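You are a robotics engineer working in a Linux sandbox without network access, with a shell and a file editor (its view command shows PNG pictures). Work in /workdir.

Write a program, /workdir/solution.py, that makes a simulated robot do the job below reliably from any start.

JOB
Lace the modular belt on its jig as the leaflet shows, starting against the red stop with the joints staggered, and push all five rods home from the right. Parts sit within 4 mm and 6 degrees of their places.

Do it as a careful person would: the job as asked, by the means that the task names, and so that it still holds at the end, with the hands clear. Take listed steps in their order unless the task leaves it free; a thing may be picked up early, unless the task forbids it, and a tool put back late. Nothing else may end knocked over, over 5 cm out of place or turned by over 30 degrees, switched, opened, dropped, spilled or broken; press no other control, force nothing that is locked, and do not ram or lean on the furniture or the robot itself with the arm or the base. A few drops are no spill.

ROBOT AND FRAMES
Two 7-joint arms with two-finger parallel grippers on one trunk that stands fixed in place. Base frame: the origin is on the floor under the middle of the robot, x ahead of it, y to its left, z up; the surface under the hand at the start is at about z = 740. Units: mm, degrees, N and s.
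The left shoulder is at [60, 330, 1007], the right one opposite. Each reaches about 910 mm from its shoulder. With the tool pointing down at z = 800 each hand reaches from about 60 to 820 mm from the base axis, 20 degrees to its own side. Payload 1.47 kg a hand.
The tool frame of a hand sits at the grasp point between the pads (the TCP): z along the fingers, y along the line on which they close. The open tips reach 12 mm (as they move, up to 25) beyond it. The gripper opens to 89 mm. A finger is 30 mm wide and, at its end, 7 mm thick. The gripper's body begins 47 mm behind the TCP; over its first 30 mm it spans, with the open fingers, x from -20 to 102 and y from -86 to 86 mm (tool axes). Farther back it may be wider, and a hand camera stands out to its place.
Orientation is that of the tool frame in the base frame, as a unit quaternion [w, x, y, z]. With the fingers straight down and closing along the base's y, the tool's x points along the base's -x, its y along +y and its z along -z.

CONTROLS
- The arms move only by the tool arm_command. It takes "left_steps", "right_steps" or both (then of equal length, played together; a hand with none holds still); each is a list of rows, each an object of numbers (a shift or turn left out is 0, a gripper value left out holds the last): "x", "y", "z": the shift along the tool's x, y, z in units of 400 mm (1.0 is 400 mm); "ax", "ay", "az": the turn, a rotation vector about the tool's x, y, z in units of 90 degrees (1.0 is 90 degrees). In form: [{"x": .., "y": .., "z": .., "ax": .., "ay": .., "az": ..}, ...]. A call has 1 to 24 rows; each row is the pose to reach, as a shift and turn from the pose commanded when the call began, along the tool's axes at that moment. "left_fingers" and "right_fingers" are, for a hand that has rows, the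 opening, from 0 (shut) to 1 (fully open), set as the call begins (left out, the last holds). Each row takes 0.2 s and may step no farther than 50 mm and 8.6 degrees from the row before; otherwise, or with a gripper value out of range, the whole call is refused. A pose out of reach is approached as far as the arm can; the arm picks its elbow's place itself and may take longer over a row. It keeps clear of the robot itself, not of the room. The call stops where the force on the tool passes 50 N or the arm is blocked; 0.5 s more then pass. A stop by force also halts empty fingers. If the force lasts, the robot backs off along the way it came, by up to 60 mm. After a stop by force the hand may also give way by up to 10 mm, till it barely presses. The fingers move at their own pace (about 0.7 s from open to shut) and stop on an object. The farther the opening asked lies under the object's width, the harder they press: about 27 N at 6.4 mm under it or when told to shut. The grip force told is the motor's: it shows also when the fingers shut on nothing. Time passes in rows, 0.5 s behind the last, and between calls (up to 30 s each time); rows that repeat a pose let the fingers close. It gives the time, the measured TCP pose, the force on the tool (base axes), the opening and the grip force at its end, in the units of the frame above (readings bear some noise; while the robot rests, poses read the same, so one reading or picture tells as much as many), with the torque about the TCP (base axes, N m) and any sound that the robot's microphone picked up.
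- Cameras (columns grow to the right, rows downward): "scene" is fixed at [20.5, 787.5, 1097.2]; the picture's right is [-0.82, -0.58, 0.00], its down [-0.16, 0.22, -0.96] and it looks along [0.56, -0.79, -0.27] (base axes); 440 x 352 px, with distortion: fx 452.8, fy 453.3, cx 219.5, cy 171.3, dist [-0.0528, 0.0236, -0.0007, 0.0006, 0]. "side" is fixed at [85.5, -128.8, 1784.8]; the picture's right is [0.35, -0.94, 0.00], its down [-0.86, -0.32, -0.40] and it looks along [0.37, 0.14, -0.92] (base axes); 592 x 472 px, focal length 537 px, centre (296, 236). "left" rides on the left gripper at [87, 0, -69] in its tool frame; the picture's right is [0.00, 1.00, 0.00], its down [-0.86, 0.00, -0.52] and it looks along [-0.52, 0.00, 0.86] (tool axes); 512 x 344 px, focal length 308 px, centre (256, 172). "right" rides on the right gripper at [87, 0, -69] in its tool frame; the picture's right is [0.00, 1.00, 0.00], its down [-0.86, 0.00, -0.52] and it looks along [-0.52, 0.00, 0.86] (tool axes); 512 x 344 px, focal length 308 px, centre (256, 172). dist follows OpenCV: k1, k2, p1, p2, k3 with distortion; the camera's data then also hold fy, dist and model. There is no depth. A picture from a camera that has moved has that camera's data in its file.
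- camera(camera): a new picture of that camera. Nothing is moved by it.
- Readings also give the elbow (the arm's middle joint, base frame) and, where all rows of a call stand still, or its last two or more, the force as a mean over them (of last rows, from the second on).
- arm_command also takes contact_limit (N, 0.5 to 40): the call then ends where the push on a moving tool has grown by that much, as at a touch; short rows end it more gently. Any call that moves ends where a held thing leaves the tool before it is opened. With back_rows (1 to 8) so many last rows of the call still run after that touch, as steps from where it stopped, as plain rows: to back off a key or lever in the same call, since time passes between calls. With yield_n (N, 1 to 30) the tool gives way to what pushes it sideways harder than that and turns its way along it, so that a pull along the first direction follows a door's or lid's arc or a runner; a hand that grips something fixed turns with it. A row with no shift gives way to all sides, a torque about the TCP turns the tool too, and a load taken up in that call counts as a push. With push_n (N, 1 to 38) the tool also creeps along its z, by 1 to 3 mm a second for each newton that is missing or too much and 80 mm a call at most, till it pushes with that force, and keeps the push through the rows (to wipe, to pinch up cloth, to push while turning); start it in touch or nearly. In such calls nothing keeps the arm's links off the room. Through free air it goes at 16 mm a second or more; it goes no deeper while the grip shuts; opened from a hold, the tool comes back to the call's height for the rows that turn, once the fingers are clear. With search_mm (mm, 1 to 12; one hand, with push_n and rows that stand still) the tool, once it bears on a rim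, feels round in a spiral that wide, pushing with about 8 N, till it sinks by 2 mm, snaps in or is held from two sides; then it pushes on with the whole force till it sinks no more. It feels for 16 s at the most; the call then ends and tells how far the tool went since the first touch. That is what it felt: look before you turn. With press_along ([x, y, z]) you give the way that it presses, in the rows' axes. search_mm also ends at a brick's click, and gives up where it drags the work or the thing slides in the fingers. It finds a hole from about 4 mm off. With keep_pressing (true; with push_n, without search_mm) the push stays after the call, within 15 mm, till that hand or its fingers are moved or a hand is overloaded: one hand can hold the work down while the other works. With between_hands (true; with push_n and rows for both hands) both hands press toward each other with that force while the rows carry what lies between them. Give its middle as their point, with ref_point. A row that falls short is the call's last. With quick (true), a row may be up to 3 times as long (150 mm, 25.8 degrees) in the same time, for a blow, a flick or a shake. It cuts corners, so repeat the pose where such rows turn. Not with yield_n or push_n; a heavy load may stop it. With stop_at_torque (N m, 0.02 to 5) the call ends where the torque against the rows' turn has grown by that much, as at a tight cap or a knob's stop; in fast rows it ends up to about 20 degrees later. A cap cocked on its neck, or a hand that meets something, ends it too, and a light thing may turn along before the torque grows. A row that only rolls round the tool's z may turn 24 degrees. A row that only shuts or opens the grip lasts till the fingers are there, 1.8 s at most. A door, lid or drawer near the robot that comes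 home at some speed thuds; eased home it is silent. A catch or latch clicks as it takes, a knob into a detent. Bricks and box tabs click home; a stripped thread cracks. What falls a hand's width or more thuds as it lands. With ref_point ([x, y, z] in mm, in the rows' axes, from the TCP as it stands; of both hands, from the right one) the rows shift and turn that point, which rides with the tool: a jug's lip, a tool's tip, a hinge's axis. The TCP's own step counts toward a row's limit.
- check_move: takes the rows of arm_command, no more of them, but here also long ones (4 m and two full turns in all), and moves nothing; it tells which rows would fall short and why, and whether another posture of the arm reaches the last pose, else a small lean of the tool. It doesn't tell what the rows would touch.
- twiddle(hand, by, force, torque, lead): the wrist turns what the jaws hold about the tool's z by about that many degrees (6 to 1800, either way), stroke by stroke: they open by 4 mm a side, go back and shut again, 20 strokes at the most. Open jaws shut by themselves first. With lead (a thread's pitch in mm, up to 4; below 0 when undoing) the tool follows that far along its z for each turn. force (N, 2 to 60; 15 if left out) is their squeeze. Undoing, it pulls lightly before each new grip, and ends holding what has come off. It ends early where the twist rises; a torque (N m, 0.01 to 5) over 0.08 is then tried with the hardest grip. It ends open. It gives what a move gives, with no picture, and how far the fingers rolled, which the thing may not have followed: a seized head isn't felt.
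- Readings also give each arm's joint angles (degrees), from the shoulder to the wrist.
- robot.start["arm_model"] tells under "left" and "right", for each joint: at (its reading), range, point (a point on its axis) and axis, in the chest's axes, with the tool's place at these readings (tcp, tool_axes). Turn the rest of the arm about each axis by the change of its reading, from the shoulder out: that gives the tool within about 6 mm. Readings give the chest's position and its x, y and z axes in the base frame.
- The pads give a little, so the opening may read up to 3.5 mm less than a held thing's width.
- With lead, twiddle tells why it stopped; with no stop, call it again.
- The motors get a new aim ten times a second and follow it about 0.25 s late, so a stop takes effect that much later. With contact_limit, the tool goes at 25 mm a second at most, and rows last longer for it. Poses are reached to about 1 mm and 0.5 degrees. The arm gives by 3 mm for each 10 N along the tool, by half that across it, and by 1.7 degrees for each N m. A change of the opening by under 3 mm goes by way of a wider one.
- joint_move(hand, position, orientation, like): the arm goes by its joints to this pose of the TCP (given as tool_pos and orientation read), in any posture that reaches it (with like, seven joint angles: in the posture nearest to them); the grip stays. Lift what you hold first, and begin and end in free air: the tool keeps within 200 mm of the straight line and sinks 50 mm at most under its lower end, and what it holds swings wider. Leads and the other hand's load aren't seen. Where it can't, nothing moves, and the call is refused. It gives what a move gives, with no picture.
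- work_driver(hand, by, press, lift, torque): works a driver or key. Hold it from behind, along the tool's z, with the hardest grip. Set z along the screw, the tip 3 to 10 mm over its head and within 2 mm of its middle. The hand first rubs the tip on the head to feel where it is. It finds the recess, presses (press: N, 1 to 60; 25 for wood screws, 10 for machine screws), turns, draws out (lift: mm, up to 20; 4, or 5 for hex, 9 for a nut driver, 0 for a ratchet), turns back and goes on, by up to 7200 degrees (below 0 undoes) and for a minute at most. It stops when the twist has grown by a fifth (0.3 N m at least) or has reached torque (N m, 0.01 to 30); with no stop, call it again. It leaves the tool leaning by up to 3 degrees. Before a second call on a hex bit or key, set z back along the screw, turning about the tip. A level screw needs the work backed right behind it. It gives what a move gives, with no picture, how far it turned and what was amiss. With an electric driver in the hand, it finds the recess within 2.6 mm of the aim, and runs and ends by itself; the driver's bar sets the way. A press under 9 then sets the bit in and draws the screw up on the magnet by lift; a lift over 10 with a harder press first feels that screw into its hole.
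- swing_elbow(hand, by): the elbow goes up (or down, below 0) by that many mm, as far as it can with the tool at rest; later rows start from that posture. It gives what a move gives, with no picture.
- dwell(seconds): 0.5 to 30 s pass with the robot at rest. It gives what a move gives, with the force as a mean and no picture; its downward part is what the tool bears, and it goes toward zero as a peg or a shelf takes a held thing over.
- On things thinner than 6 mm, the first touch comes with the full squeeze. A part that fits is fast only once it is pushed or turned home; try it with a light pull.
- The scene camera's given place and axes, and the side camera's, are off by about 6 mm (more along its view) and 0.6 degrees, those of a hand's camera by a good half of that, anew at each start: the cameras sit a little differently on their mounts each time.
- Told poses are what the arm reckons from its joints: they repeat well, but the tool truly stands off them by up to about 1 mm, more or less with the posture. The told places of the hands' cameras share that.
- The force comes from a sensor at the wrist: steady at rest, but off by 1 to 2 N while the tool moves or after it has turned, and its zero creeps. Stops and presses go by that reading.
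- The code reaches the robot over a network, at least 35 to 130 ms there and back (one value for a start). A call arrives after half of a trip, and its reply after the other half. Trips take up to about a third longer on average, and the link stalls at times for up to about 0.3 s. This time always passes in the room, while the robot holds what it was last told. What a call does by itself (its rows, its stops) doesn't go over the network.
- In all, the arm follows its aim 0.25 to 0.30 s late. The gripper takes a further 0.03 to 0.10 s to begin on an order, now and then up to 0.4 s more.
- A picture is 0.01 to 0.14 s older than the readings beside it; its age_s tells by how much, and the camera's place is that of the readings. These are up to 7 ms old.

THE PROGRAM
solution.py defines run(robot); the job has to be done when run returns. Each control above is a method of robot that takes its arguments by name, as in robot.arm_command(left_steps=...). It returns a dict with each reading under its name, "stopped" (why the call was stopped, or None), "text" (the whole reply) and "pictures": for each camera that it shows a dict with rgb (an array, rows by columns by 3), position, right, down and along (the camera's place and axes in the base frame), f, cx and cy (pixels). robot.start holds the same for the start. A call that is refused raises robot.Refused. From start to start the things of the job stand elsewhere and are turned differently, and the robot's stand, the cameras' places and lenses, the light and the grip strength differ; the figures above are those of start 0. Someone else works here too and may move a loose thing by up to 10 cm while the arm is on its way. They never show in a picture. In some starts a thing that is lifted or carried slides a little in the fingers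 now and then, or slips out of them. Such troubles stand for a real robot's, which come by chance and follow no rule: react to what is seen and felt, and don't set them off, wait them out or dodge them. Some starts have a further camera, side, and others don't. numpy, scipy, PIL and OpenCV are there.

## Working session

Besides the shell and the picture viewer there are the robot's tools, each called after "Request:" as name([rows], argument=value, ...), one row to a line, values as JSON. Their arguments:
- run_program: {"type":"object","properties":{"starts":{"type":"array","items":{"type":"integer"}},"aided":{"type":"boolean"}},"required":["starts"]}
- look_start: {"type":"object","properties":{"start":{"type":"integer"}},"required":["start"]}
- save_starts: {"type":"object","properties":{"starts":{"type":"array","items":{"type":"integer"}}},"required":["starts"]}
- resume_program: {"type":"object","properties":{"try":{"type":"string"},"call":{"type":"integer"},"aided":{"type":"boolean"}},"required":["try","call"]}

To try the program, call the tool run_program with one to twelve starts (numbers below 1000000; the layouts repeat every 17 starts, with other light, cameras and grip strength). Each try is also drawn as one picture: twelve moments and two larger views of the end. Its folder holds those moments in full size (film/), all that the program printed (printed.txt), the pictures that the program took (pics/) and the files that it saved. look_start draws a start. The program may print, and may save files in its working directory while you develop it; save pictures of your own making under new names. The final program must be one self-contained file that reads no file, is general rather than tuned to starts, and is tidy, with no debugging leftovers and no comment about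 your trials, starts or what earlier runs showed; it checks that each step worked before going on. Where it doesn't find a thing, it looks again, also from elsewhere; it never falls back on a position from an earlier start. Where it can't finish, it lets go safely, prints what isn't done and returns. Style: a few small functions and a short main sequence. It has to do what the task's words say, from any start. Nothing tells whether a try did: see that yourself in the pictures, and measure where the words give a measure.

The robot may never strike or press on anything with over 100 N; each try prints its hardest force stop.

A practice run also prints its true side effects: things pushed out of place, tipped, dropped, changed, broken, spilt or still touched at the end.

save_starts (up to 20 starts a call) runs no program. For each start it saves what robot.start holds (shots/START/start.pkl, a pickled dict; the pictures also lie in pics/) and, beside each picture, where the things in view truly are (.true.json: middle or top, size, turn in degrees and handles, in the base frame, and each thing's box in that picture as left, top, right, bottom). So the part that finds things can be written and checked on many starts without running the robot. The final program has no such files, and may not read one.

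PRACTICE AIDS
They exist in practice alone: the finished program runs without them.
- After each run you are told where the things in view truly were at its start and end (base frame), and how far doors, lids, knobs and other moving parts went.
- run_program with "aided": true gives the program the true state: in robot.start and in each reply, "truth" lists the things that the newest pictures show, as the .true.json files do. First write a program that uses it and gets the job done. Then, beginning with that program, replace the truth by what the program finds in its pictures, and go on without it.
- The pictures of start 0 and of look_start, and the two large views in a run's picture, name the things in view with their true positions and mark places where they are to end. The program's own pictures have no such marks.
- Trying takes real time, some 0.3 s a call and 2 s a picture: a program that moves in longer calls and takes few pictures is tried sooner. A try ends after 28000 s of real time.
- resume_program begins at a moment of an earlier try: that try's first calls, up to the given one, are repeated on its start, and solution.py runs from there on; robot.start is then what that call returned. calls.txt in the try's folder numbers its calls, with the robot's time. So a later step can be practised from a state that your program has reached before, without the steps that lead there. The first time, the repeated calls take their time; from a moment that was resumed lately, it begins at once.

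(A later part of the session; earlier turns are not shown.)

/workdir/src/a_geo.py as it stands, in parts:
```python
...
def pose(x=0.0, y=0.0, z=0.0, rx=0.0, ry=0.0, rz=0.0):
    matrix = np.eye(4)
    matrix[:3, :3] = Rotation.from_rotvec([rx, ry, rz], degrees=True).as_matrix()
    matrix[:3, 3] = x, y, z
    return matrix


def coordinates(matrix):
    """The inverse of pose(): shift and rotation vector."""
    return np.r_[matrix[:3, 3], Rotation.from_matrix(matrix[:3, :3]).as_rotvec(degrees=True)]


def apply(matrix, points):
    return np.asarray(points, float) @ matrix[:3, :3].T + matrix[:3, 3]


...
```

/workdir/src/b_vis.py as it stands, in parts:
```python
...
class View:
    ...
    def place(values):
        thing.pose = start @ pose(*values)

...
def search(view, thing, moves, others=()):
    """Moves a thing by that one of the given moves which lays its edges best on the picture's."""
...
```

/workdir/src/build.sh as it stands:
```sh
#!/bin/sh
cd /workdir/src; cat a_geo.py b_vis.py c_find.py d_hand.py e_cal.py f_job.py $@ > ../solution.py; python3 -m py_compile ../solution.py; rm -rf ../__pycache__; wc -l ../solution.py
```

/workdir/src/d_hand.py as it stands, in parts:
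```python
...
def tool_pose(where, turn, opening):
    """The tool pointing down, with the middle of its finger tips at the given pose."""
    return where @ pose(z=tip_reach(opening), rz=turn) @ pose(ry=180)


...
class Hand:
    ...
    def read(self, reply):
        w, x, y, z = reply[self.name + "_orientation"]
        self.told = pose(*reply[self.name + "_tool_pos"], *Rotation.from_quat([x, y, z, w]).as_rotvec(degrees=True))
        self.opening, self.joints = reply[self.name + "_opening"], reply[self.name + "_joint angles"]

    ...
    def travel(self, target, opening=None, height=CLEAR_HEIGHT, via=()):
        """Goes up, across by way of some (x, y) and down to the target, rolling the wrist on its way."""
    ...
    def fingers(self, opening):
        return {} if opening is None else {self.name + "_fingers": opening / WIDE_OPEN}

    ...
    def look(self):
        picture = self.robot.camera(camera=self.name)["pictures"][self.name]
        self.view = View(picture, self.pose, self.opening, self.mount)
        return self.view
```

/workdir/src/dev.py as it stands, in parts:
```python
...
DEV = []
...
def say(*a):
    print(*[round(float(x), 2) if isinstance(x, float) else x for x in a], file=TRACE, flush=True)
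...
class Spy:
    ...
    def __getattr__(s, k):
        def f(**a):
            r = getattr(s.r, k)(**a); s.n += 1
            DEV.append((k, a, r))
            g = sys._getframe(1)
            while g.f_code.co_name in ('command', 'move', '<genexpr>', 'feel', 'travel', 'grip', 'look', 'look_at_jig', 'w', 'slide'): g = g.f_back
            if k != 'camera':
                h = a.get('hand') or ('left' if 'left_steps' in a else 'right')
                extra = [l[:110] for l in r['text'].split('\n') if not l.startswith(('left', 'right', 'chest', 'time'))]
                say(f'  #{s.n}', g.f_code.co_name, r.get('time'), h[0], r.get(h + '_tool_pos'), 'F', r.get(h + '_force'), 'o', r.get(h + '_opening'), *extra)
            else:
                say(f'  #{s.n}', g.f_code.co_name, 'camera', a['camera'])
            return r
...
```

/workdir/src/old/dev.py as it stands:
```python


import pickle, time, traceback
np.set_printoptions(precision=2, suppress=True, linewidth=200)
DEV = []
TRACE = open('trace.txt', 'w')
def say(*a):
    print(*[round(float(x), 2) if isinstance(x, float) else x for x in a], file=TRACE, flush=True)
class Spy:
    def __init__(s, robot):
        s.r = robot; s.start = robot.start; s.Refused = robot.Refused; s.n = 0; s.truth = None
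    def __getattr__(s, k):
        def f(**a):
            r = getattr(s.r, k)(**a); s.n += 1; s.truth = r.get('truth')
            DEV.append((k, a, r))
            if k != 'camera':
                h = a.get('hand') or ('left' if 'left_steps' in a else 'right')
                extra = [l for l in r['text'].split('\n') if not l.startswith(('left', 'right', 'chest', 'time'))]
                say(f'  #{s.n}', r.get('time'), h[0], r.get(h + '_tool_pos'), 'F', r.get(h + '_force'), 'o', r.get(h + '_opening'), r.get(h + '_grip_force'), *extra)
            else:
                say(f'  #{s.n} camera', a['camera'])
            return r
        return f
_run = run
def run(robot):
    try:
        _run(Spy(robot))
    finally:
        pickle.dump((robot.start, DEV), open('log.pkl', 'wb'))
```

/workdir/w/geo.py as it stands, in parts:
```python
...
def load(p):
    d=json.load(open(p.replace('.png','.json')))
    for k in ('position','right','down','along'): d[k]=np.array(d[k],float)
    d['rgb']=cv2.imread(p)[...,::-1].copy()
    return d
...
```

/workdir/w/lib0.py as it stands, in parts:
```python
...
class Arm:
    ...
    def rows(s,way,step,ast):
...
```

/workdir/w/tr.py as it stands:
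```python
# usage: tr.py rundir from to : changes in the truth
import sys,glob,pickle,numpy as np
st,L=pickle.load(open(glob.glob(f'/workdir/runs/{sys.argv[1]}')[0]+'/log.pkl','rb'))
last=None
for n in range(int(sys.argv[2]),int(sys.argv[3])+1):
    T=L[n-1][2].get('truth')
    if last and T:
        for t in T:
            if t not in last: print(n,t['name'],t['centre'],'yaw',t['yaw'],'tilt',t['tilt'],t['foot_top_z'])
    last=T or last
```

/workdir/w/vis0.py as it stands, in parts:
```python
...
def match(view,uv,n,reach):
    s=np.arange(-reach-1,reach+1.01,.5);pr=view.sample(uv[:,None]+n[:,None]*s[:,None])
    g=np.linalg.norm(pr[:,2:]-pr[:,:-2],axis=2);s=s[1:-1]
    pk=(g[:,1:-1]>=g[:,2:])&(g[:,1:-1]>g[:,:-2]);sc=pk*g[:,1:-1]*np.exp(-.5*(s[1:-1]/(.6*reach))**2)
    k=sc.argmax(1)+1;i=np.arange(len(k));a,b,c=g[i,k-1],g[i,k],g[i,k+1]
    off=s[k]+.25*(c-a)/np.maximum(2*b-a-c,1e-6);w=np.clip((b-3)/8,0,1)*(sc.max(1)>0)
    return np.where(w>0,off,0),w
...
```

View /workdir/w/m.png

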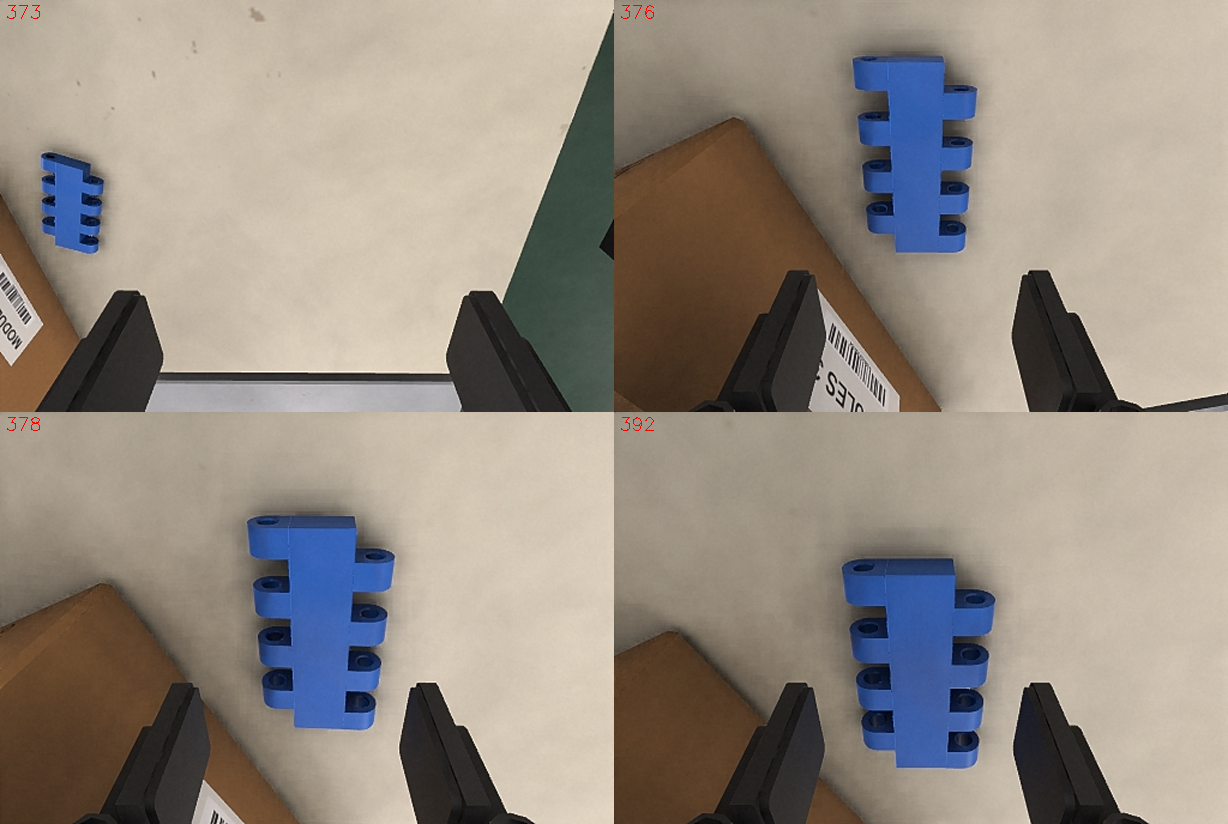

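```bash
cd /workdir/w && cat > st.py <<'E'
import sys,glob,re,numpy as np
np.set_printoptions(precision=1,suppress=True,linewidth=200)
num=lambda s: np.array(re.search(r'\[(.*?)\]',s).group(1).split(),float)
for d in sorted(glob.glob(f'/workdir/runs/{sys.argv[1]}*')):
    L=open(d+'/trace.txt').read().split('\n');out=[];n=0;aims=0;A=[];th=0;TH=[];ph=0;PH=[]
    for l in L:
        m=re.match(r'  #(\d+) (\w+)',l)
        if m:
            n=int(m.group(1))
            if m.group(2)=='thread' and 'stopped' in l: th+=1
            if m.group(2)=='push_home' and 'stopped' in l: ph+=1
        if l.startswith('  AIMS'): aims+=1
        if l.startswith('SLIDE_IN'): A.append(aims);aims=0
        if l.startswith('THREAD'): TH.append(th);th=0
        if l.startswith('PUSH_HOME'): PH.append(ph);ph=0
        if l.startswith('SEE_IN_HAND'):
            c=num(l);mt=float(l.split(' m')[-1])
            if abs(c[3:]).max()>2.5 or mt<0.7 or (('rod' in l) and abs(c[1]+221.8)>3): out.append(f'   #{n} {l[17:]}')
    print(d.split('/')[-1],'looks',A,'threadstops',TH,'pushstops',PH);print('\n'.join(out))
E
python3 st.py 007; python3 tr.py 007_start13 89 103;python3 tr.py 007_start6 359 378
```

```text
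007_start1 looks [2, 2, 2, 5, 2, 2, 2, 3, 2, 2, 2, 3] threadstops [0, 0, 0, 0, 0] pushstops [1, 1, 1, 2, 1]

007_start10 looks [2, 2, 2, 2, 2, 2, 2, 3, 2, 2, 2, 3] threadstops [0, 0, 0, 0, 1] pushstops [2, 1, 1, 1, 2]
   #317 rod [-158.   -218.71   21.9    -0.02    0.     -0.12] m0.92
007_start11 looks [2, 3, 2, 3, 2, 2, 2, 5, 2, 2, 2, 2] threadstops [0, 0, 0, 0, 0] pushstops [1, 1, 2, 1, 1]

007_start13 looks [2, 3, 2, 6, 2, 2, 2, 2, 2, 2, 2, 2] threadstops [0, 0, 0, 0, 0] pushstops [1, 1, 1, 2, 1]

007_start14 looks [2, 3, 2, 3, 3, 2, 2, 4, 2, 3, 2, 2] threadstops [0, 0, 0, 0, 0] pushstops [1, 2, 1, 1, 1]

007_start3 looks [2, 3, 2, 3, 2, 2, 2, 2, 2, 2, 2, 3] threadstops [0, 0, 0, 0, 1] pushstops [1, 1, 1, 1, 2]

007_start4 looks [2, 3, 2, 3, 2, 2, 2, 2, 2, 3, 2, 3] threadstops [0, 0, 0, 0, 0] pushstops [1, 1, 2, 1, 2]

007_start5 looks [2, 3, 2, 3, 3, 2, 2, 2, 2, 2, 2, 3] threadstops [0, 0, 1, 0, 0] pushstops [2, 2, 0, 1, 1]

007_start6 looks [2, 2, 2, 3, 2, 2, 2, 2, 2, 2, 3, 2] threadstops [0, 0, 0, 0, 0] pushstops [1, 1, 1, 2, 2]
   #207 short belt [-192.76   45.9    18.56   -0.53    6.21   -0.14] m0.82
007_start7 looks [2, 2, 2, 3, 2, 2, 2, 2, 2, 4, 2, 2] threadstops [0, 0, 0, 0, 0] pushstops [1, 1, 1, 1, 1]
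   #71 short flight [-115.3    45.32   17.89   -0.44   -3.77    2.5 ] m0.43
007_start8 looks [2, 2, 2, 3, 2, 2, 2, 2, 2, 2, 2, 2] threadstops [0, 0, 0, 0, 0] pushstops [1, 1, 1, 1, 1]

007_start9 looks [2, 3, 2, 3, 2, 2, 2, 2, 2, 4, 2, 3] threadstops [0, 0, 0, 0, 0] pushstops [1, 2, 1, 1, 1]

91 long flight module [651.0, 151.0, 760.0] yaw -71.0 tilt 0 [740.0, 779.0]
100 long flight module [651.0, 150.0, 810.0] yaw -71.0 tilt 0 [791.0, 830.0]
101 long flight module [521.0, -42.0, 806.0] yaw -90.0 tilt 0 [786.0, 826.0]
103 long flight module [521.0, -42.0, 790.0] yaw -90.0 tilt 0 [770.0, 810.0]
361 long belt module [639.0, 332.0, 797.0] yaw -108.0 tilt 0 [790.0, 804.0]
362 long belt module [436.0, 167.0, 747.0] yaw -95.0 tilt 0 [740.0, 754.0]
375 long belt module [436.0, 171.0, 796.0] yaw -95.0 tilt 0 [789.0, 803.0]
376 long belt module [377.0, -38.0, 793.0] yaw -90.0 tilt 0 [786.0, 800.0]
378 long belt module [378.0, -39.0, 777.0] yaw -90.0 tilt 0 [770.0, 784.0]
```

```bash
cd /workdir/w && cat core.py | head -60; python3 - <<'E'
import pickle,numpy as np,cv2
ims=[]
for i in range(17):
    s=pickle.load(open(f'/workdir/shots/{i}/start.pkl','rb'))
    if 'side' not in s['pictures']: print(i,'no side');continue
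    p=s['pictures']['side']
    X,Y=np.meshgrid(np.arange(1100,280,-3.),np.arange(650,-500,-3.),indexing='ij')
    P=np.stack([X,Y,0*X+740],-1)-p['position']
    z=P@np.array(p['along']);u=p['cx']+p['f']*(P@np.array(p['right']))/z;v=p['cy']+p['f']*(P@np.array(p['down']))/z
    im=cv2.remap(np.asarray(p['rgb'])[...,::-1].copy(),u.astype('f'),v.astype('f'),1)
    cv2.putText(im,str(i),(5,18),0,0.6,(0,0,255),2);ims.append(im)
while len(ims)%4: ims.append(ims[0]*0)
cv2.imwrite('m.png',np.vstack([np.hstack(ims[i:i+4]) for i in range(0,len(ims),4)]))
E
```

```text
exec(''.join(open(f'/workdir/src/{n}.py').read() for n in ('a_geo','b_vis','c_find','d_hand','e_cal','f_job')))
import pickle,glob,json,time
np.set_printoptions(precision=2,suppress=True,linewidth=160)
def log(n): return pickle.load(open(glob.glob(f'/workdir/runs/{n}_*')[0]+'/log.pkl','rb'))
def draw(view,things,S=1,label=''):
    im=cv2.resize(view.image[...,::-1],None,fx=S,fy=S,interpolation=cv2.INTER_CUBIC).clip(0,255).astype(np.uint8)
    for t in things:
        p,_=visible_edges(view,t,things)
        for q in ((view.project(apply(t.pose,p))+.5)*S).astype(int): im[q[1],q[0]]=(255,0,255)
        q=(view.project(t.pose[:3,3])*S).astype(int);cv2.putText(im,f'{t.match:.2f}',tuple(map(int,q)),0,.5,(0,160,0),1)
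    cv2.putText(im,label,(5,18),0,0.6,(0,0,255),1)
    return im
def sheet(ims,cols,name='m.png'):
    ims=list(ims)
    while len(ims)%cols: ims.append(ims[0]*0)
    cv2.imwrite('/workdir/w/'+name,np.vstack([np.hstack(ims[i:i+cols]) for i in range(0,len(ims),cols)]))
def truth(i): return json.load(open(f'/workdir/shots/{i%17}/pics/000_left.true.json'))['things']
def compare(found,i):
    out=[]
    for m in found:
        t=min(truth(i),key=lambda t:norm(np.array(t['centre'][:2])-m.pose[:2,3]));d=m.pose[:2,3]-t['centre'][:2];a=(heading(m.pose)-t['yaw'])%180-90
        ok=t['name'].startswith(m.kind) and norm(d)<6 and abs(a)<3
        out.append(f"{''.join(w[0] for w in m.kind.split())}{m.match:.2f}"+('' if ok else f'!BAD{m.pose[:2,3].round()}'))
    return ' '.join(out)
def fingercal(v):
    ghost=Thing('fingers',v.fingers.pose,v.fingers.shape)
    search(v,ghost,[pose(*p) for p in itertools.product(np.arange(-9,10,1.5),repeat=3)])
    m=v.mount=inv(ghost.pose)@v.fingers.pose@v.mount
    def place(x): v.mount=m@pose(*x)
    v.fingers.match=refine([(v,v.fingers)],place,(3,3,3,.2,.2,.2),2)
    return coordinates(v.mount@inv(CAMERA_MOUNT))
```

View /workdir/w/m.png

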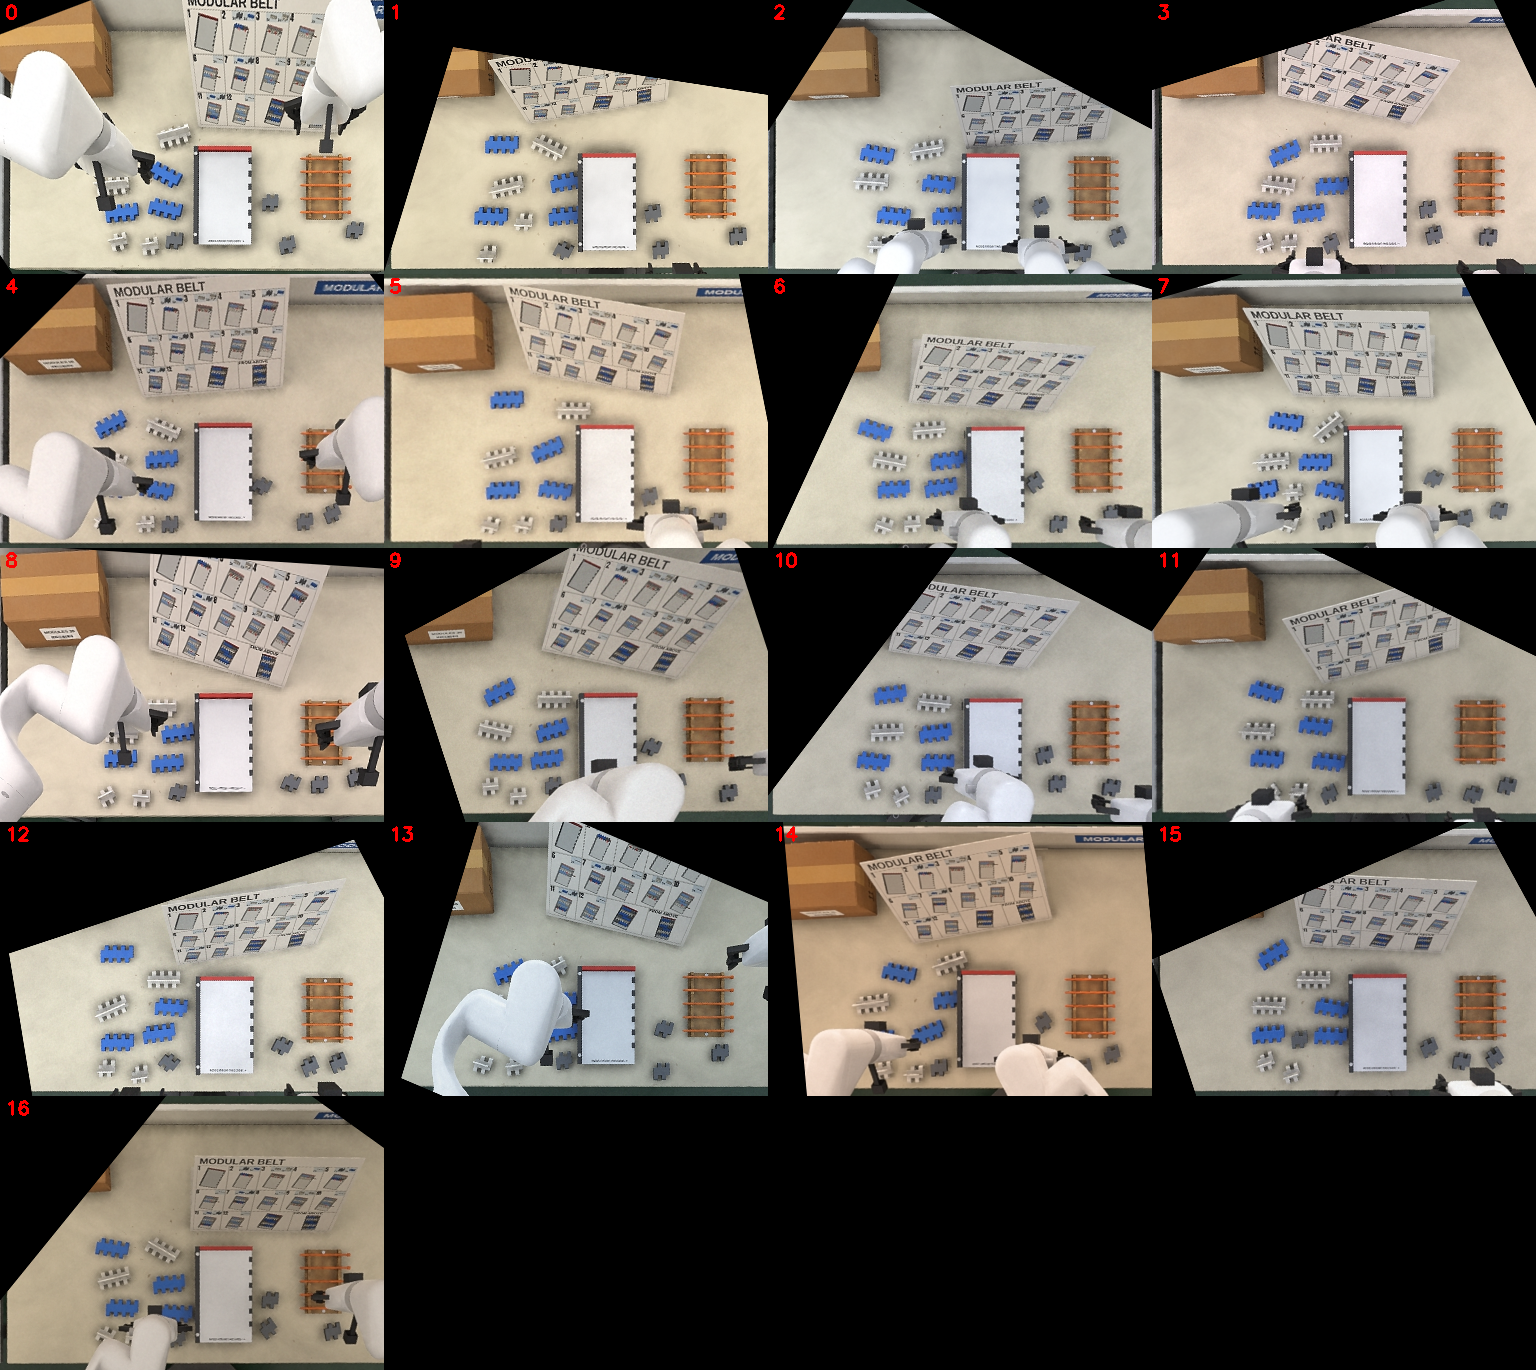

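```bash
cd /workdir/src && cp -r /workdir/src /workdir/src_007 && cat > drop.py <<'E'


# development only: lets go of the carried thing at a random row
import random
DROP = dict(p=0.75, left=None, seen=set(), pics=True, kinds=None)
_carry0 = carry
_cmd0 = Hand.command
def _command(self, rows, **options):
    if DROP['left'] is None or 'contact_limit' in options:
        return _cmd0(self, rows, **options)
    if len(rows) <= 6 and not DROP.get('lifted'):
        DROP['lifted'] = True
        if DROP['left'] > 0.15: return _cmd0(self, rows, **options)
        f = 0.5 + DROP['left'] * 3
    else:
        f = max(DROP['left'] - 0.15, 0) / 0.85
    DROP['left'] = None
    x = f * (len(rows) - 2); k = int(x)
    path = [self.aim] + rows
    last = path[k] @ pose(*coordinates(inv(path[k]) @ path[k + 1]) * (x - k))
    _cmd0(self, rows[:k] + [last], **options)
    _cmd0(self, (rows[k:k + 2] + [rows[min(k + 1, len(rows) - 1)]]), **self.fingers(self.opening + 14))
    _cmd0(self, [self.aim] * 2, **self.fingers(0))
    say('DROPPED at', (self.base @ last)[:3, 3], 'fraction', f)
    return False
Hand.command = _command
def carry(bench, hand, thing, *a):
    key = tuple(thing.place[:3, 3].round())
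    if key not in DROP['seen'] and random.random() < DROP['p']:
        DROP.update(left=random.random(), lifted=False)
    DROP['seen'].add(key)
    before = DEV[-1][2]['truth']
    r = _carry0(bench, hand, thing, *a)
    DROP['left'] = None
    if not r:
        for t in DEV[-1][2]['truth']:
            if t not in before:
                where = apply(hand.base, t['centre'])
                say('LANDED', t['name'], where, 'yaw', t['yaw'], 'tilt', t['tilt'], t['foot_top_z'])
                if DROP['pics'] and (t['tilt'] > 3 or t['foot_top_z'][0] not in (740, 770)) and 'module' in t['name'] and t['name'].startswith(thing.kind):
                    s = hand.side; n = len(DEV)
                    for p, turn in ((pose(-110, 140 * s, 200), 90 * s), (pose(where[0], where[1] + 12 * s, 70), 90 * s), (pose(where[0] - 12, where[1], 70), 180)):
                        hand.travel(tool_pose(p, turn, 62), 62); v = hand.look()
                        DATA.append(dict(n=len(DEV), case=n, truth=t, where=where, tool=v.fingers.pose, mount=v.mount, opening=hand.opening, pic=DEV[-1][2]['pictures'][hand.name], built=[(b.kind, b.pose) for b in bench.built]))
                    pickle.dump(DATA, open('data.pkl', 'wb'))
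    return r
DATA = []
E
sed -i "s/('command', 'move',/('command', '_command', 'move',/" dev.py
./build.sh dev.py drop.py; python3 - <<'E'
import pickle
st,L=pickle.load(open('/workdir/runs/007_start6/log.pkl','rb'))
print(L[361][2]['truth'][0]); print(L[361][2]['text'][:900]); print([t['name'] for t in L[361][2]['truth']])
E
```

```text
1091 ../solution.py
{'name': 'long belt module', 'centre': [436.0, 167.0, 747.0], 'size': [95.0, 52.0, 14.0], 'yaw': -95.0, 'tilt': 0, 'foot_top_z': [740.0, 754.0]}
time: 588.2
left_tool_pos: [374.6, 41.0, 812.9]
left_orientation: [0.004, -0.688, 0.726, 0.002]
left_force: [-1.3, -2.2, 0.0]
left_torque: [0.25, -0.09, 0.0]
left_opening: 0.0
left_grip_force: 16.2
left_joint angles: [61.8, 7.4, -19.0, 137.0, 3.3, 36.1, -52.9]
left_elbow: [116.1, 261.0, 1290.9]
right_tool_pos: [515.4, -312.2, 931.3]
right_orientation: [-0.001, 0.711, 0.703, 0.001]
right_force: [-1.0, -2.1, -0.3]
right_torque: [0.18, -0.12, 0.0]
right_opening: 15.6
right_grip_force: 0.1
right_joint angles: [28.4, -0.3, -26.0, 123.4, -0.1, 56.9, -87.0]
right_elbow: [110.9, -329.0, 1300.0]
left joints allow a turn about the tool's z of: [120.0, -270.0]
chest position: [-0.6, -0.4, 1006.9]
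chest axes: [[1.0, -0.0002, 0.0005], [0.0002, 1.0, 0.0005], [-0.0005, -0.0005, 1.0]]
stopped in row 13 (left hand): the held thing left the tool; the commanded pose is now the measured one
['long belt module', 'short belt module', 'short flight module', 'long flight module', 'long belt module', 'short belt module', 'short belt module', 'long belt module', 'long flight module', 'short flight module', 'short belt module', 'long belt module', 'hinge rod', 'hinge rod', 'hinge rod', 'hinge rod']
```

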